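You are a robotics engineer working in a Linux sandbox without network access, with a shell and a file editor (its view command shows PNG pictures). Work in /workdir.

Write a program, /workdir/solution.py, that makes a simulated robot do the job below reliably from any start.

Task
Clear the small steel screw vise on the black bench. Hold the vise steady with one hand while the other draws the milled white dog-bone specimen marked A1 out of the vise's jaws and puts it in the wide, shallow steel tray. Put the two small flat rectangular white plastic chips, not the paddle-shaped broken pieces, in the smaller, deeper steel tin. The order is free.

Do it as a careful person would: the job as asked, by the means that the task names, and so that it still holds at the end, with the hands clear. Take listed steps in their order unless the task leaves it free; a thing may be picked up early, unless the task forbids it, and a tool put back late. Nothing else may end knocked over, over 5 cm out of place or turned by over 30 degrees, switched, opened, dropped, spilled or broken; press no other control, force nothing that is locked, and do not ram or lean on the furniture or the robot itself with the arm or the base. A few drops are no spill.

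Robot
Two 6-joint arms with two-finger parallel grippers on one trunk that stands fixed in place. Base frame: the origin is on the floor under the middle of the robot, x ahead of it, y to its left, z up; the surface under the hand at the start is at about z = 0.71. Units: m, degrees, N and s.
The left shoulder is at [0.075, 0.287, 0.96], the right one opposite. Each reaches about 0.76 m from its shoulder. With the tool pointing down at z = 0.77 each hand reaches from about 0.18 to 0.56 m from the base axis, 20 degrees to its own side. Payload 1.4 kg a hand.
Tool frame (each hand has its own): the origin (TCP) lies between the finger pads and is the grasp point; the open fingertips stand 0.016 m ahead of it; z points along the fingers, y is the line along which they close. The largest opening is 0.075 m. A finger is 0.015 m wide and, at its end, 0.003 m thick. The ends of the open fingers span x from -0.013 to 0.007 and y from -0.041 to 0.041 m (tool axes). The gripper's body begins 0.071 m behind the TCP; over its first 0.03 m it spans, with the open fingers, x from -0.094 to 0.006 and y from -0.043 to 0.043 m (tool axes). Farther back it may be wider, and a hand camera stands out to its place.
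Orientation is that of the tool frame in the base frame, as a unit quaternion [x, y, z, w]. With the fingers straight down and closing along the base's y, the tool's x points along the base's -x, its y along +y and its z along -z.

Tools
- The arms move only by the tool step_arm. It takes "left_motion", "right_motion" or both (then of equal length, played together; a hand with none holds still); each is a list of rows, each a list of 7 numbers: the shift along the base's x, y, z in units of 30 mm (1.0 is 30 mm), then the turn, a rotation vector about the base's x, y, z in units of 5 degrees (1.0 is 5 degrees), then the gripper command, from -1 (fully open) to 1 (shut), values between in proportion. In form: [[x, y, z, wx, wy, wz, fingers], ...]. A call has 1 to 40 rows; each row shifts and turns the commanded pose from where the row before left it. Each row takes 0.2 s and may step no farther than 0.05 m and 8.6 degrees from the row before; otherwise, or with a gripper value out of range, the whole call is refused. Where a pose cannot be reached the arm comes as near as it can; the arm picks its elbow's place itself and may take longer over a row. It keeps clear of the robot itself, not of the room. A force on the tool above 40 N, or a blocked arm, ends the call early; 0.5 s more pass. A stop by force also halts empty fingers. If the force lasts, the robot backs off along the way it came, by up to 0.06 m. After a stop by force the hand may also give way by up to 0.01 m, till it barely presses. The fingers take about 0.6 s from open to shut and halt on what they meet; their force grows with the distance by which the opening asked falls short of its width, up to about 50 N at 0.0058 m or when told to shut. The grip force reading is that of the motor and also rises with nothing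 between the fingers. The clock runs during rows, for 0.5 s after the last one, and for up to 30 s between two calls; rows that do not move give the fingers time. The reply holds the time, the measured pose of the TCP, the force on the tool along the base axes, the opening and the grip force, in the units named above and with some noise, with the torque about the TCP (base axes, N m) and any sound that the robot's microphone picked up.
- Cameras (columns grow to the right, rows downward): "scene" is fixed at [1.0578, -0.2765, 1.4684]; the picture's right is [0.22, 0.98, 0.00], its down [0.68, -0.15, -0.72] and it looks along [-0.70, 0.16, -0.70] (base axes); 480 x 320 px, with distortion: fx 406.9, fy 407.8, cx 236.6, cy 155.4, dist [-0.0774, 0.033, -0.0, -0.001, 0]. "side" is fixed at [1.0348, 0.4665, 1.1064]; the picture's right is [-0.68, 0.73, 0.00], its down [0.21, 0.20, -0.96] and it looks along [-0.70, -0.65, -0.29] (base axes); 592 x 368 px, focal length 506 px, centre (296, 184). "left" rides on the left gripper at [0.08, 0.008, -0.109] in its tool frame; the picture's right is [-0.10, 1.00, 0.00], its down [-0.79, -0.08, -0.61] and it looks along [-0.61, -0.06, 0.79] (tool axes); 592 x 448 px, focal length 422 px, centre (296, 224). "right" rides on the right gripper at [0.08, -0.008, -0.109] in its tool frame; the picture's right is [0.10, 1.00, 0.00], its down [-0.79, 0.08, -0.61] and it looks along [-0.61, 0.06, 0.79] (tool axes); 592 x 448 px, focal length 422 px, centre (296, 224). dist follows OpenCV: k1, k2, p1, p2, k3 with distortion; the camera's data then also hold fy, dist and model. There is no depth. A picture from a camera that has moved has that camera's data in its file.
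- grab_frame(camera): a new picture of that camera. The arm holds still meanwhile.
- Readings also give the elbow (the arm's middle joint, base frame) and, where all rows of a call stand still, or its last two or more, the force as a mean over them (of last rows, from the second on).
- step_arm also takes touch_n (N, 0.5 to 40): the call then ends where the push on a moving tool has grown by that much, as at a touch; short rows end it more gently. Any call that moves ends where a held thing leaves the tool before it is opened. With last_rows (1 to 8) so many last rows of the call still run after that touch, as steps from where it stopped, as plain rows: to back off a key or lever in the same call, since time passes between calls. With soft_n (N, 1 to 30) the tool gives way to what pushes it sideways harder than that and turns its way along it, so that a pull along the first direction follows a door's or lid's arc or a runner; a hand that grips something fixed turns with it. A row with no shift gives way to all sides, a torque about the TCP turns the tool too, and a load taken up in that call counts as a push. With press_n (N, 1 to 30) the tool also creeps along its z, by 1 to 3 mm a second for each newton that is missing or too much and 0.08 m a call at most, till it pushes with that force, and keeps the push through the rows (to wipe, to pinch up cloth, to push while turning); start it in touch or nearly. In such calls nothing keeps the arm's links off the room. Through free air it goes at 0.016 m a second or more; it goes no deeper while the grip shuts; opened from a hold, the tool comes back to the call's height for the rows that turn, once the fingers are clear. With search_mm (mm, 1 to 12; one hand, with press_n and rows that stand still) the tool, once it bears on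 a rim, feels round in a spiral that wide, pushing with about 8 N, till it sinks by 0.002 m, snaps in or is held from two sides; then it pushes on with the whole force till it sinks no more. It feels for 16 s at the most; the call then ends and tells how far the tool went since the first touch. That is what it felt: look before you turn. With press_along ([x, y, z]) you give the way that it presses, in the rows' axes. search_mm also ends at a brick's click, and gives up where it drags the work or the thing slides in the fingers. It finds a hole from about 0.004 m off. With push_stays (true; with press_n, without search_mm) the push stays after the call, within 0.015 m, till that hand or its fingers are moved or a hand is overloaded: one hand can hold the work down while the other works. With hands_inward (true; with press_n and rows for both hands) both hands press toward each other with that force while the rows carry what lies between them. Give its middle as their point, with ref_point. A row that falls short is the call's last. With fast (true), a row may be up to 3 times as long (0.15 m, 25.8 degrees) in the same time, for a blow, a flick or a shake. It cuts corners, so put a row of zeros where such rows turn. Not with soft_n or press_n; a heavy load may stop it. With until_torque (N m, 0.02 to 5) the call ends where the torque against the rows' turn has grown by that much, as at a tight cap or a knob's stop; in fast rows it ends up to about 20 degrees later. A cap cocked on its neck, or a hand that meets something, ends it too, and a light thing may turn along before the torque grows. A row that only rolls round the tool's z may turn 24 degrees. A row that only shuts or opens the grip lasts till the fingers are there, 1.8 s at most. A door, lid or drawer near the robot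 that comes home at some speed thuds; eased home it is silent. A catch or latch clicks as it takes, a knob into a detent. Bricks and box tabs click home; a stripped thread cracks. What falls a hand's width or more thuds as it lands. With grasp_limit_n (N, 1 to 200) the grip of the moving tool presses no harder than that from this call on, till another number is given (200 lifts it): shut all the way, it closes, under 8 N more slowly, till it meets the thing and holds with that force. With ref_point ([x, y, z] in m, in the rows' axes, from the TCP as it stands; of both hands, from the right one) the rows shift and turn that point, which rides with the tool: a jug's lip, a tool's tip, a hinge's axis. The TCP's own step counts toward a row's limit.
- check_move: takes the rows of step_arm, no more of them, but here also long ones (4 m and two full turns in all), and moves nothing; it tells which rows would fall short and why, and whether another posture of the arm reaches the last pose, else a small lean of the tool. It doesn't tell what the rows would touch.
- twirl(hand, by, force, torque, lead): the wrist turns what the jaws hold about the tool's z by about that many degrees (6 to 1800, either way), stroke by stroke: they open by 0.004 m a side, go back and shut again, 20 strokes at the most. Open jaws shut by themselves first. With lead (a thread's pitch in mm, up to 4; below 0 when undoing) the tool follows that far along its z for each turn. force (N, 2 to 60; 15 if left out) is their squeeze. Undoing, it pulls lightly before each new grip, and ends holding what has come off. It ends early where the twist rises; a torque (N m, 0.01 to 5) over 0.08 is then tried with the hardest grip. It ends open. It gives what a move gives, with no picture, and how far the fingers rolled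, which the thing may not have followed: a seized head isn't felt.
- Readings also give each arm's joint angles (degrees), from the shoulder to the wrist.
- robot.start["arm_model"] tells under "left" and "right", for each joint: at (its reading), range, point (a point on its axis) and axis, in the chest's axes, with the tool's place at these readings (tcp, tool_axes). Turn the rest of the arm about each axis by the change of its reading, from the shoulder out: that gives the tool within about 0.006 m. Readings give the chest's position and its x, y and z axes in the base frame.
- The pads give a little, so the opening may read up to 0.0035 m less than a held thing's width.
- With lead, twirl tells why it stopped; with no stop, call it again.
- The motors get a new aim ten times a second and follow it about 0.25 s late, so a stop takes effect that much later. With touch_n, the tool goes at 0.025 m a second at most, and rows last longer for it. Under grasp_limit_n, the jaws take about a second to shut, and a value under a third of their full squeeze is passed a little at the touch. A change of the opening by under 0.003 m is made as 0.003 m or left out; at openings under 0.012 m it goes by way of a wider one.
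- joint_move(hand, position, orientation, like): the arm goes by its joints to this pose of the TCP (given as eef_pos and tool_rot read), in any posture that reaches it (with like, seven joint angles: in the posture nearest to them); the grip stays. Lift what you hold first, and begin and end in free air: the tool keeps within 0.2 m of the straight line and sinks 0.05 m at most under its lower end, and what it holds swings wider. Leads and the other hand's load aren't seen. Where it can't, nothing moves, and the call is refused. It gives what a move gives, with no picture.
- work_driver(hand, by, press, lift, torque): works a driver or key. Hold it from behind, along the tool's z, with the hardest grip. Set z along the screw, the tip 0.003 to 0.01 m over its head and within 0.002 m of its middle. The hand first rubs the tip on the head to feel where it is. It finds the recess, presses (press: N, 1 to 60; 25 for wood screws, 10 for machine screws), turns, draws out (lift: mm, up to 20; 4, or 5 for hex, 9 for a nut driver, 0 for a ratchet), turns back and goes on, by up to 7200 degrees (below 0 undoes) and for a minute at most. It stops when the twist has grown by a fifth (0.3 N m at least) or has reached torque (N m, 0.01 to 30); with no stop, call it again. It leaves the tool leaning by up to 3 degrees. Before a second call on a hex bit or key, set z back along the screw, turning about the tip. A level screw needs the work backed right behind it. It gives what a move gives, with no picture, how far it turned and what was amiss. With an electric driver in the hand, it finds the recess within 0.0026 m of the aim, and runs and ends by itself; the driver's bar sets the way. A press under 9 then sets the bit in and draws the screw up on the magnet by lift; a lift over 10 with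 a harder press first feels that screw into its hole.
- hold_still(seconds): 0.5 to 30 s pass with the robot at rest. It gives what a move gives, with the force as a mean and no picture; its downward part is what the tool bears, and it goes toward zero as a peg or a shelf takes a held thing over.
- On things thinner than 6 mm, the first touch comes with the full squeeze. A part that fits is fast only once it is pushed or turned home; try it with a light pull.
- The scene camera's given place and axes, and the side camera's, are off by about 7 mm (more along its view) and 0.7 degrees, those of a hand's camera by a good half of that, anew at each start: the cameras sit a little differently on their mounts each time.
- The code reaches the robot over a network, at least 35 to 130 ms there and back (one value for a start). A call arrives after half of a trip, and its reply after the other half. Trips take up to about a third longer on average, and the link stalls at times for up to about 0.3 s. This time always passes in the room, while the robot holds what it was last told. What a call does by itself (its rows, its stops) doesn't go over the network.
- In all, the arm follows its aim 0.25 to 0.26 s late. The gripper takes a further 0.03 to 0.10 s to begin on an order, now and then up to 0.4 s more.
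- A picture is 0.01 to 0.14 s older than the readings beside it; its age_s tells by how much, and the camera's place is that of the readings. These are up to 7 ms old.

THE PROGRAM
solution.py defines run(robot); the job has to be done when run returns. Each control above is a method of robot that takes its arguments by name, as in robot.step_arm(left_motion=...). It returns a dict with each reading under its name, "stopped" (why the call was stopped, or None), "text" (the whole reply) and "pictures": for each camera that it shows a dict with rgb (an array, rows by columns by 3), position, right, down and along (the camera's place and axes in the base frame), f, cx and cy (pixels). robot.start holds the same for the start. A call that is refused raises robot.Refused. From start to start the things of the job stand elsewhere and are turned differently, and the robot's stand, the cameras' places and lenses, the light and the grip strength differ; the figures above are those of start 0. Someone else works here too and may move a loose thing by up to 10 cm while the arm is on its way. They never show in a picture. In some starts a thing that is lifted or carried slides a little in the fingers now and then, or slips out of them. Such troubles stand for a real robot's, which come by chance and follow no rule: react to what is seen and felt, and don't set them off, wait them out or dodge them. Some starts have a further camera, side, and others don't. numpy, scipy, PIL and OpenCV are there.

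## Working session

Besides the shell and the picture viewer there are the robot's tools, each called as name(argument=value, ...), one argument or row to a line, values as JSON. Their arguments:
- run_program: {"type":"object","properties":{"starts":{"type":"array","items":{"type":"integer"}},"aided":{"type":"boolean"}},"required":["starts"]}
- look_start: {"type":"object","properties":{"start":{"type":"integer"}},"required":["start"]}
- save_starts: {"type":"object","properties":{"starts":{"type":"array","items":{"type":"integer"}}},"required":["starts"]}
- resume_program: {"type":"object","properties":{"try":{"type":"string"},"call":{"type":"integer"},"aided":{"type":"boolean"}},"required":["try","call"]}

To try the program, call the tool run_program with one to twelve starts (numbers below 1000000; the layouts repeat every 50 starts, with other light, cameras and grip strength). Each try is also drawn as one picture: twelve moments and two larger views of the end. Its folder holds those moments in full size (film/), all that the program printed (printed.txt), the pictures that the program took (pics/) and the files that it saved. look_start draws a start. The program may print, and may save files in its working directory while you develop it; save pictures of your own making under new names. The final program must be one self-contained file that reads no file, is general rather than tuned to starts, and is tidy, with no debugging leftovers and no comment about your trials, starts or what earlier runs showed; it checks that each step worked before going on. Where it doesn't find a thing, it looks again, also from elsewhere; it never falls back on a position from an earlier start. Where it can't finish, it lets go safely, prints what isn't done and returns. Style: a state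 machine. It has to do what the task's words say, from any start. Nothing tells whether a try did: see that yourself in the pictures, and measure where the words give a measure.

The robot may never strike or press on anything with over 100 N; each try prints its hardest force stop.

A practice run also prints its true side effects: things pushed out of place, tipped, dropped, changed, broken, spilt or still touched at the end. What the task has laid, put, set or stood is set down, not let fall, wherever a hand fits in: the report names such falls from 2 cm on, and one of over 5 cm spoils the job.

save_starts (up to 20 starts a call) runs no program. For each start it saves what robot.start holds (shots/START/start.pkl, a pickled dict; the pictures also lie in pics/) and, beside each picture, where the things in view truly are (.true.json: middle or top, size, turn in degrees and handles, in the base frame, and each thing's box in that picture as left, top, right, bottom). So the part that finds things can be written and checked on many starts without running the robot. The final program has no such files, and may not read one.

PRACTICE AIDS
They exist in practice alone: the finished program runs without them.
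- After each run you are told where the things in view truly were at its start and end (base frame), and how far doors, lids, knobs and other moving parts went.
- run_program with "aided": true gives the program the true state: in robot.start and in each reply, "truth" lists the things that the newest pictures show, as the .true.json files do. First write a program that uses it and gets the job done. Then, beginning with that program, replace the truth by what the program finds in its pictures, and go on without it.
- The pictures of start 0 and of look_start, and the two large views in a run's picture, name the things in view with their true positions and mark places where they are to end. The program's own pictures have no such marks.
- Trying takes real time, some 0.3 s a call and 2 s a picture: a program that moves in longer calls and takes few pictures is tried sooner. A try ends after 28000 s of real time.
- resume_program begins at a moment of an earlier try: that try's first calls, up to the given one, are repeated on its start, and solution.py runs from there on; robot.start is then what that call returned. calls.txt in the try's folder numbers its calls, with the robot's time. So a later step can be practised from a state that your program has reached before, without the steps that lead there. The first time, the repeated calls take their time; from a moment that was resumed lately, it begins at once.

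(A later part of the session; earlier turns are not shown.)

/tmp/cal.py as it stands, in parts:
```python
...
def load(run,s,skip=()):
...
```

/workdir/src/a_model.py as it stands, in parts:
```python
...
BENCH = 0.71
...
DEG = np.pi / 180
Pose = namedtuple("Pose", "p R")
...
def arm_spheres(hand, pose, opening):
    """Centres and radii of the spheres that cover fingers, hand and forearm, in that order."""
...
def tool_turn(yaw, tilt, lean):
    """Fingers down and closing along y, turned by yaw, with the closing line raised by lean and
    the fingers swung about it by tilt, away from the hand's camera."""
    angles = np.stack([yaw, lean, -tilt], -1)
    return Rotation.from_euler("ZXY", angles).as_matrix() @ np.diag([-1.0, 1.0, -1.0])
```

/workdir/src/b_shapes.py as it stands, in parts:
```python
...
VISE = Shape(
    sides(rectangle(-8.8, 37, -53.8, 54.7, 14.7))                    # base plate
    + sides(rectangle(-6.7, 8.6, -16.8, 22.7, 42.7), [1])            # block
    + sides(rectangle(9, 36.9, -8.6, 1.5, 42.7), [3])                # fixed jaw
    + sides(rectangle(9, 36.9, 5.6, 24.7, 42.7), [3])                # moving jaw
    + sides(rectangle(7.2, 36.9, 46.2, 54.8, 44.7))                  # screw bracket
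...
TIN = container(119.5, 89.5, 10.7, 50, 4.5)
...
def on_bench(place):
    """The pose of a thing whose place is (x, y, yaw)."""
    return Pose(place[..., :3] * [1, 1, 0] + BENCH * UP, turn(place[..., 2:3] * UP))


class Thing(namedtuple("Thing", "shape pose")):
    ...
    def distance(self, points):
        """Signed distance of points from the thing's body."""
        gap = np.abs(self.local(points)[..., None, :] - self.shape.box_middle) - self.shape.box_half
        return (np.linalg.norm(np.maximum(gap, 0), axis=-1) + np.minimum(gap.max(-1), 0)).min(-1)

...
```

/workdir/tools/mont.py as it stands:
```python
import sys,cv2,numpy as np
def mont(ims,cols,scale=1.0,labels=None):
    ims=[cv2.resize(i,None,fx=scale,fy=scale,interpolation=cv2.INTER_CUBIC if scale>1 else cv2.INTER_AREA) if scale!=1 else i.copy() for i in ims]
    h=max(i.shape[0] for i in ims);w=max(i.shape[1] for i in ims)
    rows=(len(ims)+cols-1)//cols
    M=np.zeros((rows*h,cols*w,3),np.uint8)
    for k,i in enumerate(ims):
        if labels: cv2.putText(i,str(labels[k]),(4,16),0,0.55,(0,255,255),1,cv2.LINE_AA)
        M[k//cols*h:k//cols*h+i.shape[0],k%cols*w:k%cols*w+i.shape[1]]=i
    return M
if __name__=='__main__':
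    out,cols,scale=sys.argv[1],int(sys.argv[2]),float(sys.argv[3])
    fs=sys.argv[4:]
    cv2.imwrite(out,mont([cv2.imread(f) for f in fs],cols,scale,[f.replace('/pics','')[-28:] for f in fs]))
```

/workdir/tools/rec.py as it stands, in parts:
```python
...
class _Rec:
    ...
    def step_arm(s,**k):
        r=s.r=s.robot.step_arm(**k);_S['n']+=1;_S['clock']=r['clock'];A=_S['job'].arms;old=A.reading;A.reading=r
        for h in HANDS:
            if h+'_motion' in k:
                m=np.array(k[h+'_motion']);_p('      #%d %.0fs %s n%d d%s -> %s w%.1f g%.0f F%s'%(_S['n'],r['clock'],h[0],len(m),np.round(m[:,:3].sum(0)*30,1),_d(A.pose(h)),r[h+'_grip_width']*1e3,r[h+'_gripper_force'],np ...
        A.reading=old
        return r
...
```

```bash
cd /workdir && python3 tools/sum.py '010*' | awk '!/take chipl#129/ || !s++'; grep -B9 -m2 "did not get down" runs/010_start0/dev.txt | cut -c1-120; grep PLAN runs/010_start0/dev.txt | grep -v hold | cut -c1-100 | sed -n 6,14p
```

```text
010_start0 p2tvn p3tvn p4t p5vs 
  hold_vise specr#9 p6vnc p7vs !!the left hand did not get down to its place!! 
  hold_vise specr#35 p8vs PLAN(583 -6 42.8 y89 l-4 t-38) w30 o50 c7.3 sp9 GOT(583 -7 42.7 y88 l-4 t-39) w30.0 g19 
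  take specr#48 p9s PLAN(633 -61 23.8 y-0 l15 t35) w2 o21 c3.1 sp30 GOT(634 -61 23.0 y-0 l15 t35) w1.7 g22 p10 put specr#67 p11t p12t 
  take chipl#92 p13c PLAN(432 65 16.0 y-55 l0 t-0) w18 o38 c0.0 sp54 GOT(433 66 19.8 y-55 l-0 t-1) w17.2 g19 p14c put chipl#109 !!stopped in row 7 (left hand): the held thing left the tool!! 
  take chipl#111 p15c !!the left hand did not get down to its place!! 
  take chipl#127 p16c PLAN(411 -65 16.1 y-115 l0 t10) w18 o38 c0.2 sp29 GOT(411 -66 20.6 y-115 l-0 t10) w17.2 g18 p17t put chipl#155 p18n p19n p20v p21t p22 p23vc 
  take chipl#182 p24c PLAN(455 97 16.0 y-18 l0 t0) w18 o38 c0.0 sp49 GOT(455 97 17.1 y-18 l0 t0) w17.2 g18 p25vn put chipl#198 !!stopped in row 9 (left hand): the held thing left the tool!! p26vn p27 p28vn p29v p30nc 
  take chipl#210 p31n PLAN(531 122 16.0 y-98 l0 t5) w18 o38 c0.3 sp27 GOT(533 122 18.4 y-98 l0 t5) w17.2 g18 p32n put chipl#225 p33n p34n 
  finish chipl#245
010_start1 p2tvn p3tvn p4t p5vscc 
  hold_vise specr#9 p6nscc p7tvs p8vsc PLAN(528 53 39.4 y90 l-3 t-43) w30 o49 c2.9 sp25 GOT(527 53 37.8 y90 l-2 t-43) w30.2 g18 
  take specr#28 p9s PLAN(579 -3 23.8 y0 l15 t34) w2 o22 c1.8 sp51 GOT(577 -3 21.7 y-0 l15 t34) w1.4 g20 p10 put specr#46 p11t p12tv 
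  take chipl#68 p13cc PLAN(381 118 16.0 y-60 l0 t-0) w18 o38 c0.0 sp129 GOT(381 117 18.4 y-60 l-0 t-0) w17.1 g16 p14c put chipl#85 p15n p16n 
  take chipl#102 p17c PLAN(572 74 15.9 y-0 l0 t30) w30 o50 c0.9 sp50 GOT(574 73 18.6 y-0 l-0 t30) w29.0 g16 p18 put chipl#122 p19n p20n 
  finish chipl#141
010_start3 p2tvn p3n p4t p5vs 
  hold_vise specr#9 p6n p7vs p8vs PLAN(581 101 37.1 y92 l0 t-42) w30 o46 c5.2 sp24 GOT(582 102 36.4 y92 l-0 t-42) w30.3 g18 
  take specr#25 p9 PLAN(631 45 21.5 y10 l15 t46) w2 o22 c4.5 sp19 GOT(633 45 23.2 y10 l15 t46) w1.6 g21 p10 put specr#40 p11tvn p12tvn p13v p14v p15vc 
  take chipl#68 p16c PLAN(585 176 16.3 y-62 l0 t22) w18 o38 c0.3 sp28 GOT(586 175 20.5 y-62 l-0 t22) w17.2 g19 p17tv put chipl#83 p18n p19n p20v p21v p22n p23 p24v p25 p26 p27n p28n p29n p30v p31n p32v p33v p34vc 
  take chipl#129 !!the left hand has no way to the chip!! 
  finish chipl#129
010_start4 p2tvn p3tn p4tsc 
  hold_vise specr#7 p5ncc p6tvs p7vs PLAN(523 56 41.4 y89 l-2 t-41) w30 o50 c2.5 sp28 GOT(523 57 40.9 y89 l-2 t-41) w30.3 g20 
  take specr#26 p8s PLAN(579 2 24.2 y-2 l16 t26) w2 o22 c1.7 sp25 GOT(580 3 25.0 y-2 l16 t26) w1.7 g22 p9 put specr#40 p10tv p11tc 
  take chipl#63 p12vc PLAN(449 86 16.0 y-1 l0 t1) w18 o38 c0.0 sp55 GOT(449 85 18.0 y-1 l-0 t0) w17.3 g17 p13v put chipl#80 !!stopped in row 5 (left hand): the held thing left the tool!! 
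  take chipl#82 p14cc PLAN(378 134 16.0 y30 l0 t-1) w18 o38 c0.1 sp150 GOT(377 134 16.6 y30 l0 t-1) w17.0 g18 p15vn put chipl#101 p16vn p17vnc 
  take chipl#119 p18c PLAN(451 147 16.0 y-43 l0 t-1) w18 o38 c0.0 sp73 GOT(450 147 17.4 y-43 l-0 t-1) w17.0 g17 p19t put chipl#135 p20n p21n 
  finish chipl#155
      #25 40s l n1 d[-0.7  0.5 -5.2] -> (574 -16 29.8 y87 l-4 t-40) w64.0 g0 F[-8.  3.  4.]  
      #26 40s l n1 d[ 0.3  1.3 -3.6] -> (574 -15 26.8 y87 l-4 t-40) w64.0 g0 F[-8.  2.  4.]  
      #27 41s l n1 d[ 0.3  0.3 -3.1] -> (575 -15 27.2 y87 l-4 t-40) w64.0 g0 F[-6.  2.  5.]  
      #28 42s l n1 d[ 0.1 -0.1 -3. ] -> (574 -15 27.6 y88 l-4 t-41) w64.0 g1 F[-1.  1.  5.]  
      #29 43s l n1 d[ 0.3  0.1 -3. ] -> (575 -15 26.6 y87 l-3 t-40) w64.0 g0 F[-8.  2.  6.]  
      #30 44s l n1 d[-0.4  0.4 -3. ] -> (574 -16 27.1 y87 l-4 t-41) w64.0 g1 F[ 7. -1.  5.]  
      #31 44s l n1 d[ 0.1  0.9 -3. ] -> (574 -15 26.7 y87 l-3 t-40) w64.4 g0 F[-9.  3.  9.]  
      #32 45s l n1 d[ 0.3  0.4 -3.1] -> (574 -15 27.3 y87 l-4 t-40) w64.4 g1 F[10. -1.  8.]  
      #33 46s l n1 d[ 0.2  0.3 -3.1] -> (574 -15 27.5 y87 l-4 t-41) w64.4 g1 F[4. 0. 8.]  
SETBACK the left hand did not get down to its place
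--
      #117 153s l n1 d[ -2.    2.4 -14.9] -> (411 -64 37.1 y-114 l-0 t12) w38.9 g0 F[ 1. -1.  1.]  
      #118 154s l n1 d[ 1.5 -1.5 -8.4] -> (410 -62 26.3 y-114 l-1 t11) w38.9 g0 F[-8.  8.  2.]  
      #119 155s l n1 d[ 2.5 -3.  -0.1] -> (414 -67 26.1 y-114 l0 t12) w38.9 g0 F[-6.  6.  2.]  
      #120 155s l n1 d[-1.8  1.4 -3.9] -> (414 -67 24.0 y-115 l0 t12) w38.9 g0 F[-4.  4.  1.]  
      #121 156s l n1 d[-1.4  1.9 -3.1] -> (413 -67 22.8 y-114 l0 t12) w38.9 g0 F[-6.  7.  2.]  
      #122 157s l n1 d[-1.   1.7 -3. ] -> (413 -67 23.0 y-114 l0 t12) w38.9 g0 F[ 6. -5.  2.]  
      #123 158s l n1 d[-1.2  1.8 -3. ] -> (413 -67 22.5 y-114 l0 t12) w38.9 g0 F[-5.  4.  4.]  
      #124 158s l n1 d[-1.1  1.5 -3. ] -> (413 -67 22.3 y-115 l0 t12) w38.9 g0 F[-8.  9.  5.]  
      #125 159s l n1 d[-0.6  1.7 -3. ] -> (413 -67 22.4 y-115 l0 t12) w38.9 g0 F[ 3. -3.  6.]  
SETBACK the left hand did not get down to its place
   PLAN setdown right tray (439 -395 26.6 y-11 l0 t34) w2 o14 c0.1 sp235 0.4s
   PLAN grip left chip 1 (433 66 16.0 y-55 l0 t-0) w18 o38 c0.0 sp54 0.4s
   PLAN grip left chip 1 (433 66 16.0 y-55 l0 t-0) w18 o38 c0.0 sp53 0.5s
   PLAN grip left chip 1 (432 65 16.0 y-55 l0 t-0) w18 o38 c0.0 sp54 0.5s
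   PLAN setdown left tin (521 183 27.3 y54 l6 t13) w18 o30 c0.3 sp39 0.4s
   PLAN grip left chip 2 (415 -66 16.1 y-114 l0 t12) w18 o38 c0.2 sp28 0.3s
   PLAN grip left chip 2 (415 -66 16.1 y-115 l0 t12) w18 o38 c0.2 sp28 0.4s
   PLAN grip left chip 2 (412 -66 16.1 y-114 l-0 t12) w18 o38 c0.2 sp31 0.4s
   PLAN grip left chip 2 (412 -66 16.1 y-115 l0 t10) w18 o38 c0.2 sp28 0.3s
```

View /workdir/runs/010_start3/film.png

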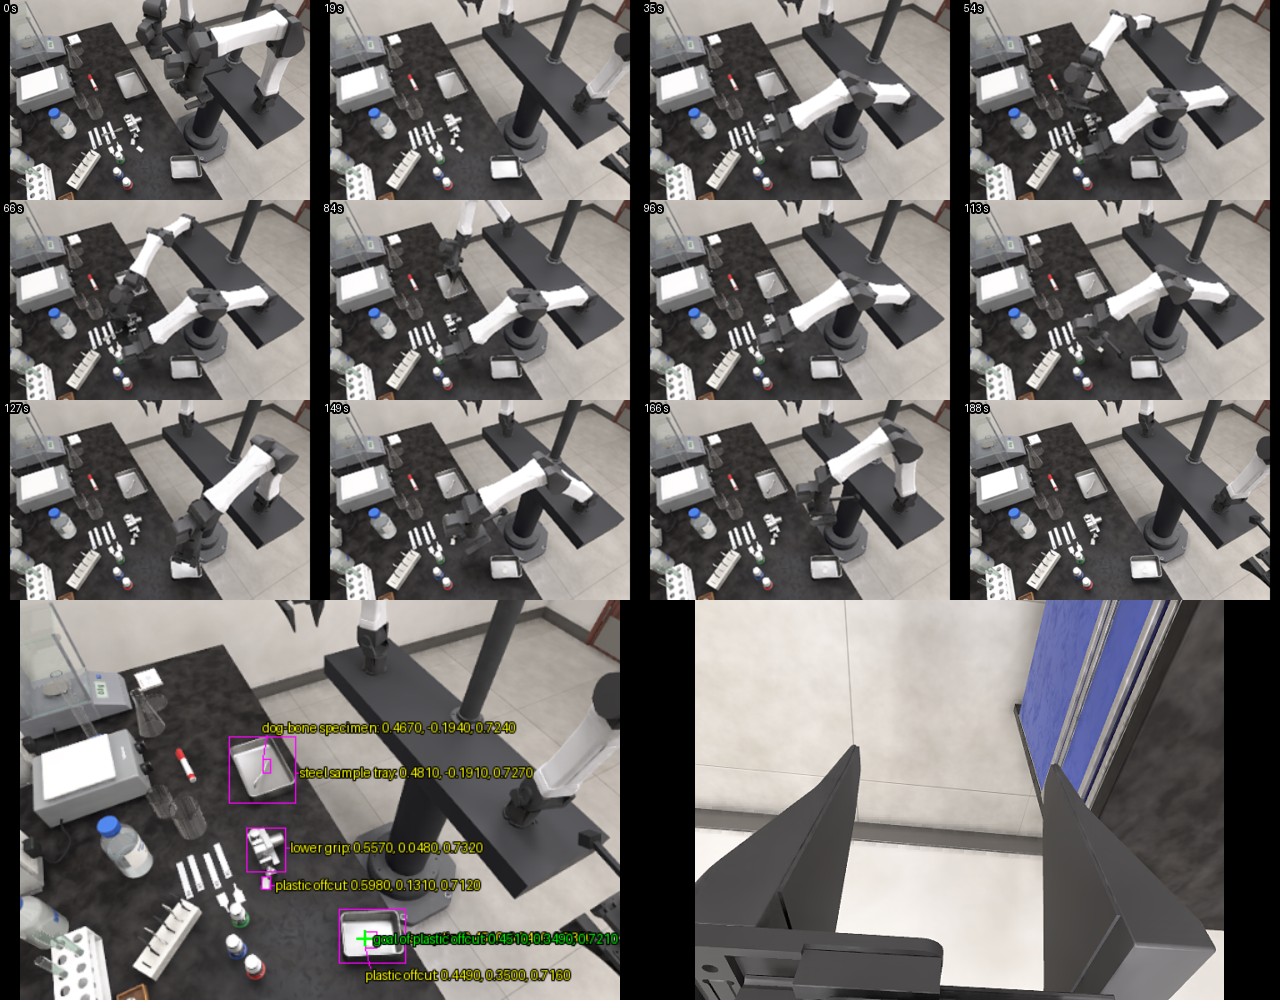

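```bash
cd /workdir && python3 - <<'E'
import pickle,cv2,numpy as np
ims=[]
for d,i,t in [('009_start2',14,'slip'),('010_start0',14,'slip'),('010_start0',25,'slip'),('010_start4',13,'slip'),('009_start2',22,'ok'),('010_start0',17,'ok'),('010_start4',15,'ok'),('010_start1',14,'ok'),('010_start1',10,'spec'),('010_start0',10,'spec'),('010_start3',10,'spec'),('010_start4',9,'spec')]:
    L=pickle.load(open(f'runs/{d}/log.pkl','rb'))[i];im=L[2]['rgb'][...,::-1]
    c=cv2.resize(im[130:260,210:370],None,fx=2,fy=2,interpolation=cv2.INTER_CUBIC) if t!='spec' else cv2.resize(im[0:260,140:460],None,fx=1,fy=1)
    c=np.ascontiguousarray(c);cv2.putText(c,f'{d[4:]} {i} {t}',(4,16),0,.5,(0,255,255),1);ims.append(c)
cv2.imwrite('v/a.png',np.vstack([np.hstack(ims[k:k+4]) for k in(0,4,8)]))
E
```

```text
(no output)
```

View /workdir/v/a.png

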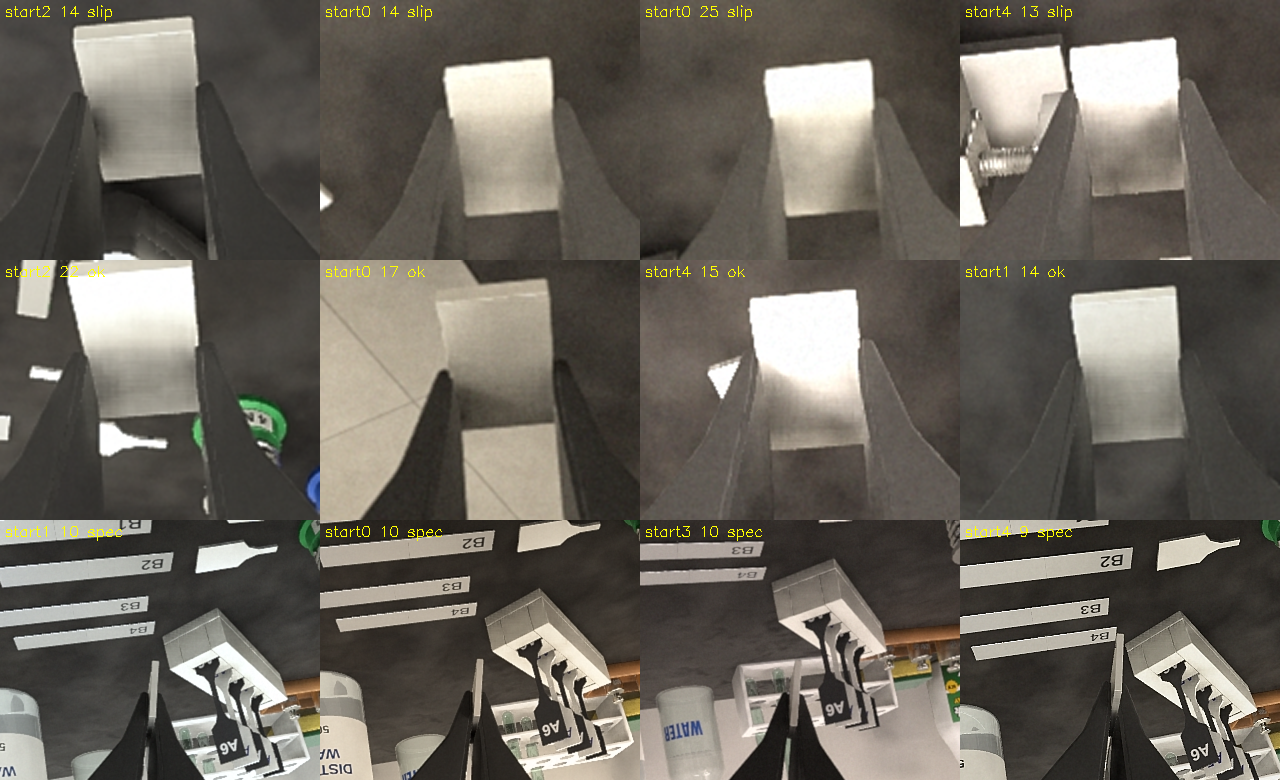

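```bash
cd /workdir && grep -A3 "STATE put chip 1" runs/010_start4/dev.txt | cut -c1-150; sed -n 76,82p runs/010_start4/calls.txt; cat > solution.py <<'E'
def run(robot):
    r=robot.step_arm(left_motion=[[0]*6+[1]]*3,grasp_limit_n=200);print(r['left_grip_width'],r['left_gripper_force'])
    for k in range(6):
        r=robot.step_arm(left_motion=[[0,.2*(1 if k<3 else -1),0,0,0,0,1]]*10);print(r['clock'],r['left_eef_pos'],r['left_grip_width'],r['stopped'])
        if r['stopped']:break
E
```

```text
STATE put chip 1 left #80
   PLAN setdown left tin (415 306 25.8 y-67 l-6 t14) w18 o30 c0.4 sp156 0.4s
      #81 117s l n9 d[-32.3 223.3  -1.4] -> (442 216 145.8 y-36 l-8 t3) w0.0 g36 F[ 1. -1. -1.] stopped in row 5 (left hand): the held thing left the 
SETBACK a move was stopped: stopped in row 5 (left hand): the held thing left the tool; the commanded pose is now the measured one
76 109.6 s step_arm
77 112.2 s step_arm
78 113.9 s step_arm
79 114.9 s step_arm
80 115.0 s grab_frame
81 117.1 s step_arm
82 118.5 s step_arm
```

resume_program(
  try="010_start4",
  call=79,
  aided=true,
)

```text
start 4: the program ran to its end; ended at 132 s after 7 calls; force stops 0; side effects: offcut is still touched; picture: runs/011_start4/film.png
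truly, at the start (base frame, m): lower grip middle [0.507, -0.003, 0.732], turned -90.0 degrees; dog-bone specimen middle [0.594, -0.001, 0.721], turned -94.0 degrees; steel sample tray middle [0.498, -0.199, 0.727], turned -98.0 degrees; plastic offcut middle [0.454, 0.081, 0.712], turned 0.0 degrees; scrap tin middle [0.424, 0.295, 0.735], turned 6.0 degrees; plastic offcut middle [0.382, 0.129, 0.712], turned -149.0 degrees; lower grip clamp screw middle [0.529, 0.077, 0.74], turned to 480.0 degrees (shut 0.0, open 1320.0); red buffer plunger middle [0.638, 0.25, 0.764], slid to -0.0 (shut 0.0, open 0.019); green buffer plunger middle [0.63, 0.137, 0.764], slid to -0.0 (shut 0.0, open 0.019); lower grip jaw middle [0.53, 0.012, 0.739], slid to 0.002 (shut 0.0, open 0.006); blue buffer plunger middle [0.658, 0.197, 0.764], slid to -0.0 (shut 0.0, open 0.019); spring buffer middle [0.638, 0.25, 0.73], turned -104.0 degrees; spring buffer middle [0.63, 0.137, 0.73], turned -68.0 degrees; spring buffer middle [0.658, 0.197, 0.73], turned -81.0 degrees; spent specimen piece middle [0.615, 0.075, 0.711], turned -180.0 degrees; upper platen middle [0.662, 0.345, 0.731], turned -90.0 degrees
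truly, at the end (base frame, m): lower grip middle [0.507, -0.003, 0.732], turned -90.0 degrees; dog-bone specimen middle [0.477, -0.212, 0.724], turned -52.0 degrees; steel sample tray middle [0.498, -0.199, 0.727], turned -98.0 degrees; plastic offcut middle [0.458, 0.078, 0.841], turned -1.0 degrees; scrap tin middle [0.424, 0.295, 0.735], turned 6.0 degrees; plastic offcut middle [0.382, 0.129, 0.712], turned -149.0 degrees; lower grip clamp screw middle [0.528, 0.077, 0.74], turned to 480.1 degrees (shut 0.0, open 1320.0); lower grip jaw middle [0.53, 0.012, 0.739], slid to 0.002 (shut 0.0, open 0.006); green buffer plunger middle [0.63, 0.137, 0.764], slid to -0.0 (shut 0.0, open 0.019); spent specimen piece middle [0.615, 0.075, 0.711], turned -180.0 degrees; spring buffer middle [0.63, 0.137, 0.73], turned -68.0 degrees; aluminium strip middle [0.62, 0.004, 0.711], turned -90.0 degrees; spent specimen piece middle [0.65, 0.085, 0.711], turned 5.0 degrees; aluminium strip middle [0.651, 0.019, 0.711], turned -90.0 degrees; blue buffer plunger middle [0.658, 0.197, 0.764], slid to -0.0 (shut 0.0, open 0.019); first strip end middle [0.62, -0.046, 0.711], turned to 0.0 degrees (shut 0.0, open 90.0)
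truly, parts that move: lower grip clamp screw turns from 0 (shut) to 1320 (open) degrees: 480 at the start, 480 to 480.1 on the way, 480.1 at the end; red buffer plunger slides from 0 (shut) to 19 (open) mm: -0 at the start, -0 to -0 on the way, -0 at the end; green buffer plunger slides from 0 (shut) to 19 (open) mm: -0 at the start, -0 to -0 on the way, -0 at the end; lower grip jaw slides from 0 (shut) to 6 (open) mm: 2 at the start, 2 to 2 on the way, 2 at the end; blue buffer plunger slides from 0 (shut) to 19 (open) mm: -0 at the start, -0 to -0 on the way, -0 at the end; emergency stop knob turns from 0 (shut) to 45 (open) degrees: -0 at the start, -0 to -0 on the way, -0 at the end; first strip end turns from 0 (shut) to 90 (open) degrees: 0 at the start, 0 to 0 on the way, 0 at the end; second strip end turns from 0 (shut) to 90 (open) degrees: 0 at the start, 0 to 0 on the way, 0 at the end
0.0167 50.4
118.7 [0.4543, 0.1325, 0.8481] 0.0167 None
121.3 [0.4535, 0.1925, 0.848] 0.0167 None
123.8 [0.4543, 0.2533, 0.8496] 0.0167 None
126.4 [0.4551, 0.1953, 0.8561] 0.0167 None
129.0 [0.4547, 0.1334, 0.8555] 0.0167 None
131.6 [0.4552, 0.0738, 0.8564] 0.0167 None
```

```bash
cd /workdir && cat > solution.py <<'E'
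def run(robot):
    r=robot.step_arm(left_motion=[[0]*6+[1]]*3,grasp_limit_n=20);print(r['left_grip_width'],r['left_gripper_force'])
    for k in range(6):
        r=robot.step_arm(left_motion=[[0,.2*(1 if k<3 else -1),0,0,0,0,1]]*10);print(r['clock'],r['left_eef_pos'],r['left_grip_width'],r['stopped'])
        if r['stopped']:break
E
```

```text
(no output)
```

resume_program(
  try="010_start4",
  call=79,
  aided=true,
)

```text
start 4: the program ran to its end; ended at 132 s after 7 calls; force stops 0; side effects: offcut is still touched; picture: runs/012_start4/film.png
truly, at the start (base frame, m): lower grip middle [0.507, -0.003, 0.732], turned -90.0 degrees; dog-bone specimen middle [0.594, -0.001, 0.721], turned -94.0 degrees; steel sample tray middle [0.498, -0.199, 0.727], turned -98.0 degrees; plastic offcut middle [0.454, 0.081, 0.712], turned 0.0 degrees; scrap tin middle [0.424, 0.295, 0.735], turned 6.0 degrees; plastic offcut middle [0.382, 0.129, 0.712], turned -149.0 degrees; lower grip clamp screw middle [0.529, 0.077, 0.74], turned to 480.0 degrees (shut 0.0, open 1320.0); red buffer plunger middle [0.638, 0.25, 0.764], slid to -0.0 (shut 0.0, open 0.019); green buffer plunger middle [0.63, 0.137, 0.764], slid to -0.0 (shut 0.0, open 0.019); lower grip jaw middle [0.53, 0.012, 0.739], slid to 0.002 (shut 0.0, open 0.006); blue buffer plunger middle [0.658, 0.197, 0.764], slid to -0.0 (shut 0.0, open 0.019); spring buffer middle [0.638, 0.25, 0.73], turned -104.0 degrees; spring buffer middle [0.63, 0.137, 0.73], turned -68.0 degrees; spring buffer middle [0.658, 0.197, 0.73], turned -81.0 degrees; spent specimen piece middle [0.615, 0.075, 0.711], turned -180.0 degrees; upper platen middle [0.662, 0.345, 0.731], turned -90.0 degrees
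truly, at the end (base frame, m): lower grip middle [0.507, -0.003, 0.732], turned -90.0 degrees; dog-bone specimen middle [0.477, -0.212, 0.724], turned -52.0 degrees; steel sample tray middle [0.498, -0.199, 0.727], turned -98.0 degrees; plastic offcut middle [0.459, 0.078, 0.841], turned 0.0 degrees; scrap tin middle [0.424, 0.295, 0.735], turned 6.0 degrees; plastic offcut middle [0.382, 0.129, 0.712], turned -149.0 degrees; lower grip clamp screw middle [0.528, 0.077, 0.74], turned to 480.1 degrees (shut 0.0, open 1320.0); lower grip jaw middle [0.53, 0.012, 0.739], slid to 0.002 (shut 0.0, open 0.006); green buffer plunger middle [0.63, 0.137, 0.764], slid to -0.0 (shut 0.0, open 0.019); spent specimen piece middle [0.615, 0.075, 0.711], turned -180.0 degrees; spring buffer middle [0.63, 0.137, 0.73], turned -68.0 degrees; aluminium strip middle [0.62, 0.004, 0.711], turned -90.0 degrees; spent specimen piece middle [0.65, 0.085, 0.711], turned 5.0 degrees; aluminium strip middle [0.651, 0.019, 0.711], turned -90.0 degrees; blue buffer plunger middle [0.658, 0.197, 0.764], slid to -0.0 (shut 0.0, open 0.019); first strip end middle [0.62, -0.046, 0.711], turned to 0.0 degrees (shut 0.0, open 90.0)
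truly, parts that move: lower grip clamp screw turns from 0 (shut) to 1320 (open) degrees: 480 at the start, 480 to 480.1 on the way, 480.1 at the end; red buffer plunger slides from 0 (shut) to 19 (open) mm: -0 at the start, -0 to -0 on the way, -0 at the end; green buffer plunger slides from 0 (shut) to 19 (open) mm: -0 at the start, -0 to -0 on the way, -0 at the end; lower grip jaw slides from 0 (shut) to 6 (open) mm: 2 at the start, 2 to 2 on the way, 2 at the end; blue buffer plunger slides from 0 (shut) to 19 (open) mm: -0 at the start, -0 to -0 on the way, -0 at the end; first strip end turns from 0 (shut) to 90 (open) degrees: 0 at the start, 0 to 0 on the way, 0 at the end
0.0173 17.4
118.7 [0.4533, 0.1326, 0.848] 0.0173 None
121.3 [0.4536, 0.1922, 0.8481] 0.017 None
123.8 [0.4537, 0.2532, 0.8488] 0.017 None
126.5 [0.4542, 0.1952, 0.8561] 0.017 None
129.1 [0.4551, 0.1332, 0.8547] 0.017 None
131.7 [0.455, 0.0739, 0.8571] 0.017 None
```

```bash
cd /workdir && cat > solution.py <<'E'
def run(robot):
    r=robot.step_arm(left_motion=[[0]*6+[1]]*3,grasp_limit_n=200);print(r['left_grip_width'],r['left_gripper_force'])
    for k in range(4):
        s=(-1)**k
        r=robot.step_arm(left_motion=[[-.12*s,.83*s,0,0,0,-1.5*s,1]]*9);print(r['clock'],r['left_eef_pos'],r['left_grip_width'],r['stopped'])
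        if r['stopped']:break
E
```

```text
(no output)
```

resume_program(
  try="010_start4",
  call=79,
  aided=true,
)

```text
start 4: the program ran to its end; ended at 126 s after 5 calls; force stops 0; side effects: offcut is still touched; picture: runs/013_start4/film.png
truly, at the start (base frame, m): lower grip middle [0.507, -0.003, 0.732], turned -90.0 degrees; dog-bone specimen middle [0.594, -0.001, 0.721], turned -94.0 degrees; steel sample tray middle [0.498, -0.199, 0.727], turned -98.0 degrees; plastic offcut middle [0.454, 0.081, 0.712], turned 0.0 degrees; scrap tin middle [0.424, 0.295, 0.735], turned 6.0 degrees; plastic offcut middle [0.382, 0.129, 0.712], turned -149.0 degrees; lower grip clamp screw middle [0.529, 0.077, 0.74], turned to 480.0 degrees (shut 0.0, open 1320.0); red buffer plunger middle [0.638, 0.25, 0.764], slid to -0.0 (shut 0.0, open 0.019); green buffer plunger middle [0.63, 0.137, 0.764], slid to -0.0 (shut 0.0, open 0.019); lower grip jaw middle [0.53, 0.012, 0.739], slid to 0.002 (shut 0.0, open 0.006); blue buffer plunger middle [0.658, 0.197, 0.764], slid to -0.0 (shut 0.0, open 0.019); spring buffer middle [0.638, 0.25, 0.73], turned -104.0 degrees; spring buffer middle [0.63, 0.137, 0.73], turned -68.0 degrees; spring buffer middle [0.658, 0.197, 0.73], turned -81.0 degrees; spent specimen piece middle [0.615, 0.075, 0.711], turned -180.0 degrees; upper platen middle [0.662, 0.345, 0.731], turned -90.0 degrees
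truly, at the end (base frame, m): lower grip middle [0.507, -0.003, 0.732], turned -90.0 degrees; dog-bone specimen middle [0.477, -0.212, 0.724], turned -52.0 degrees; steel sample tray middle [0.498, -0.199, 0.727], turned -98.0 degrees; plastic offcut middle [0.457, 0.078, 0.841], turned -1.0 degrees; scrap tin middle [0.424, 0.295, 0.735], turned 6.0 degrees; plastic offcut middle [0.382, 0.129, 0.712], turned -149.0 degrees; lower grip clamp screw middle [0.528, 0.077, 0.74], turned to 480.1 degrees (shut 0.0, open 1320.0); lower grip jaw middle [0.53, 0.012, 0.739], slid to 0.002 (shut 0.0, open 0.006); green buffer plunger middle [0.63, 0.137, 0.764], slid to -0.0 (shut 0.0, open 0.019); spent specimen piece middle [0.615, 0.075, 0.711], turned -180.0 degrees; spring buffer middle [0.63, 0.137, 0.73], turned -68.0 degrees; aluminium strip middle [0.62, 0.004, 0.711], turned -90.0 degrees; spent specimen piece middle [0.65, 0.085, 0.711], turned 5.0 degrees; aluminium strip middle [0.651, 0.019, 0.711], turned -90.0 degrees; first strip end middle [0.62, -0.046, 0.711], turned to 0.0 degrees (shut 0.0, open 90.0); blue buffer plunger middle [0.658, 0.197, 0.764], slid to -0.0 (shut 0.0, open 0.019)
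truly, parts that move: lower grip clamp screw turns from 0 (shut) to 1320 (open) degrees: 480 at the start, 480 to 480.1 on the way, 480.1 at the end; red buffer plunger slides from 0 (shut) to 19 (open) mm: -0 at the start, -0 to -0 on the way, -0 at the end; green buffer plunger slides from 0 (shut) to 19 (open) mm: -0 at the start, -0 to -0 on the way, -0 at the end; lower grip jaw slides from 0 (shut) to 6 (open) mm: 2 at the start, 2 to 2 on the way, 2 at the end; blue buffer plunger slides from 0 (shut) to 19 (open) mm: -0 at the start, -0 to -0 on the way, -0 at the end; first strip end turns from 0 (shut) to 90 (open) degrees: 0 at the start, 0 to 0 on the way, 0 at the end
0.0167 50.4
118.5 [0.4236, 0.2954, 0.8505] 0.0167 None
120.9 [0.4555, 0.0741, 0.8552] 0.0167 None
123.3 [0.4226, 0.2962, 0.8491] 0.0167 None
125.8 [0.4537, 0.0735, 0.8562] 0.0167 None
```

```bash
cd /workdir && sed -i 's/grasp_limit_n=200/grasp_limit_n=20/' solution.py
```

```text
(no output)
```

resume_program(
  try="010_start4",
  call=79,
  aided=true,
)

```text
start 4: the program ran to its end; ended at 119 s after 2 calls; force stops 0; side effects: none; picture: runs/014_start4/film.png
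truly, at the start (base frame, m): lower grip middle [0.507, -0.003, 0.732], turned -90.0 degrees; dog-bone specimen middle [0.594, -0.001, 0.721], turned -94.0 degrees; steel sample tray middle [0.498, -0.199, 0.727], turned -98.0 degrees; plastic offcut middle [0.454, 0.081, 0.712], turned 0.0 degrees; scrap tin middle [0.424, 0.295, 0.735], turned 6.0 degrees; plastic offcut middle [0.382, 0.129, 0.712], turned -149.0 degrees; lower grip clamp screw middle [0.529, 0.077, 0.74], turned to 480.0 degrees (shut 0.0, open 1320.0); red buffer plunger middle [0.638, 0.25, 0.764], slid to -0.0 (shut 0.0, open 0.019); green buffer plunger middle [0.63, 0.137, 0.764], slid to -0.0 (shut 0.0, open 0.019); lower grip jaw middle [0.53, 0.012, 0.739], slid to 0.002 (shut 0.0, open 0.006); blue buffer plunger middle [0.658, 0.197, 0.764], slid to -0.0 (shut 0.0, open 0.019); spring buffer middle [0.638, 0.25, 0.73], turned -104.0 degrees; spring buffer middle [0.63, 0.137, 0.73], turned -68.0 degrees; spring buffer middle [0.658, 0.197, 0.73], turned -81.0 degrees; spent specimen piece middle [0.615, 0.075, 0.711], turned -180.0 degrees; upper platen middle [0.662, 0.345, 0.731], turned -90.0 degrees
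truly, at the end (base frame, m): lower grip middle [0.507, -0.003, 0.732], turned -90.0 degrees; dog-bone specimen middle [0.477, -0.212, 0.724], turned -52.0 degrees; steel sample tray middle [0.498, -0.199, 0.727], turned -98.0 degrees; plastic offcut middle [0.383, 0.3, 0.716], turned -106.0 degrees; scrap tin middle [0.424, 0.295, 0.735], turned 6.0 degrees; plastic offcut middle [0.382, 0.129, 0.712], turned -149.0 degrees; red buffer plunger middle [0.638, 0.25, 0.764], slid to -0.0 (shut 0.0, open 0.019); spring buffer middle [0.638, 0.25, 0.73], turned -104.0 degrees; lower grip clamp screw middle [0.528, 0.077, 0.74], turned to 480.1 degrees (shut 0.0, open 1320.0); blue buffer plunger middle [0.658, 0.197, 0.764], slid to -0.0 (shut 0.0, open 0.019); green buffer plunger middle [0.63, 0.137, 0.764], slid to -0.0 (shut 0.0, open 0.019); upper platen middle [0.662, 0.345, 0.731], turned -90.0 degrees; spring buffer middle [0.658, 0.197, 0.73], turned -81.0 degrees; spring buffer middle [0.63, 0.137, 0.73], turned -68.0 degrees; lower platen middle [0.645, 0.44, 0.731], turned -90.0 degrees; spent specimen piece middle [0.615, 0.075, 0.711], turned -180.0 degrees
truly, parts that move: lower grip clamp screw turns from 0 (shut) to 1320 (open) degrees: 480 at the start, 480 to 480.1 on the way, 480.1 at the end; red buffer plunger slides from 0 (shut) to 19 (open) mm: -0 at the start, -0 to -0 on the way, -0 at the end; green buffer plunger slides from 0 (shut) to 19 (open) mm: -0 at the start, -0 to -0 on the way, -0 at the end; lower grip jaw slides from 0 (shut) to 6 (open) mm: 2 at the start, 2 to 2 on the way, 2 at the end; blue buffer plunger slides from 0 (shut) to 19 (open) mm: -0 at the start, -0 to -0 on the way, -0 at the end; first strip end turns from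 0 (shut) to 90 (open) degrees: 0 at the start, 0 to 0 on the way, 0 at the end
0.0173 17.4
119.0 [0.4216, 0.2943, 0.8505] 0.0 stopped in row 9 (left hand): the held thing left the tool; the commanded pose is now the measured one
```

```bash
cd /workdir
python3 tools/mont.py v/a.png 3 0.72 runs/009_start2/o09.jpg runs/010_start3/o09.jpg runs/010_start1/o09.jpg runs/009_start2/o23.jpg runs/009_start2/o19.jpg runs/010_start0/o31.jpg runs/010_start0/o34.jpg runs/010_start3/o20.jpg runs/010_start0/o12.jpg
```

```text
(no output)
```

View /workdir/v/a.png

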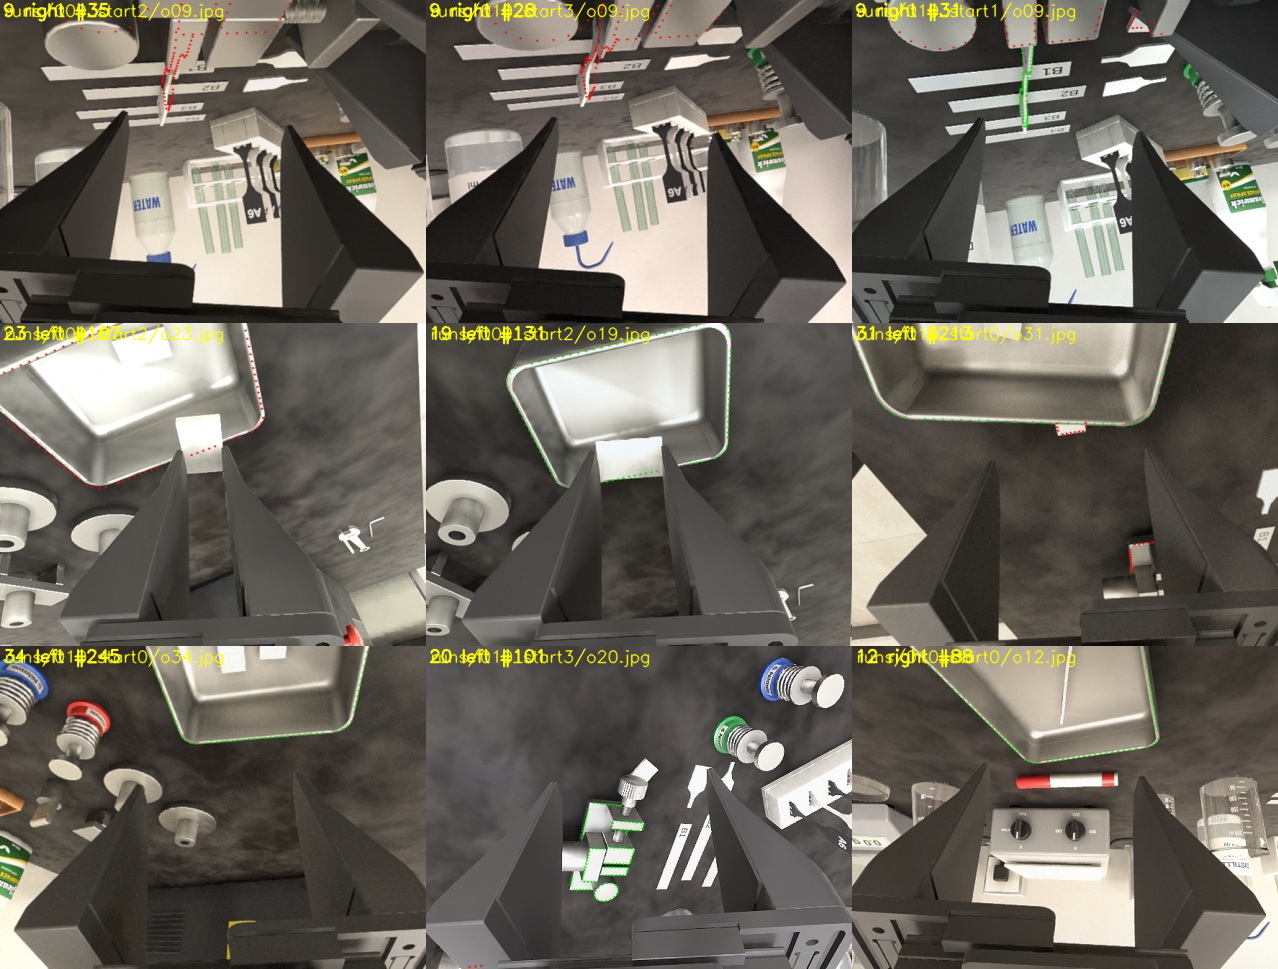

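```bash
cd /workdir && sed -n 7,30p runs/010_start0/dev.txt | grep -v '#[0-9]* [0-9]*s [lr] n' | cut -c1-170; ls runs/010_start0/film; cat > /tmp/g.py <<'E'
exec(open('/workdir/tools/dev.py').read())
P=Pose(np.array([.574,-.015,.737]),tool_turn(87*DEG,-40*DEG,-4*DEG));c,r=arm_spheres('left',P,.064)
for nm,th in(('tin',Thing(TIN,on_bench(np.array([.522,.197-.01,163*DEG])))),('vise',Thing(VISE,on_bench(np.array([.560,-.063,0.]))))):
    g=th.distance(c)-r
    for i in np.argsort(g)[:3]:print(nm,i,g[i]*1e3,c[i],r[i])
h=c[:,2]-r-BENCH;print([(int(i),round(h[i]*1e3)) for i in np.argsort(h)[:8]])
E
python3 /tmp/g.py; python3 tools/mont.py v/a.png 2 1.0 runs/010_start0/o07.jpg runs/010_start0/film/02*
```

```text
   PIC 3 #5 side tray[458 -406 15]e(-7 -5 0) vise[550 -58 0]e(-7 -5 0) tin[515 191 164]e(-7 -6 1)  0.1s
STATE choose None None #5
STATE prepare_specimen None None #5
   PIC 4 #7 right tray[463 -405 15]e(-2 -4 0) -vise -tin  0.7s
   PIC 5 #9 right -tray vise[556 -60 0]e(-1 -7 0) -tin specimen[668 -58 177]e(-1 -5 2)  0.6s
   PLAN grip right specimen (626 -57 21.1 y-1 l3 t37) w2 o22 c0.5 sp25 0.3s
STATE hold_vise specimen right #9
   PIC 6 #12 left -tray vise[559 -62 0]e(2 -9 0) tin[523 188 164]e(1 -9 1) -specimen chip 1[432 65 126]e(2 -9 1)  0.7s
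   PLAN hold left  (581 -6 42.7 y88 l-4 t-38) w30 o50 c6.7 sp11 2.3s
   PIC 7 #15 left -tray vise[561 -62 0]e(4 -9 0) -tin specimen[672 -61 176]e(3 -8 1) -chip 1  0.2s
   PLAN hold left  (575 -15 20.7 y87 l-4 t-40) w46 o64 c8.3 sp10 2.6s
00_0s.png
01_17s.png
02_44s.png
03_59s.png
04_77s.png
05_98s.png
06_116s.png
07_147s.png
08_172s.png
09_207s.png
10_262s.png
11_298s.png
tin 48 5.182504749389558 [0.579 0.109 0.757] 0.017
tin 51 20.72563609481242 [0.575 0.096 0.8  ] 0.031
tin 50 21.498279424926444 [0.576 0.08  0.781] 0.031
vise 4 7.995278392425566 [ 0.54  -0.009  0.722] 0.003
vise 1 8.45510622571325 [ 0.541 -0.019  0.721] 0.002
vise 26 8.57901220800751 [ 0.612 -0.008  0.75 ] 0.0065
[(17, 2), (35, 8), (4, 9), (7, 9), (1, 9), (13, 10), (10, 10), (47, 12)]
```

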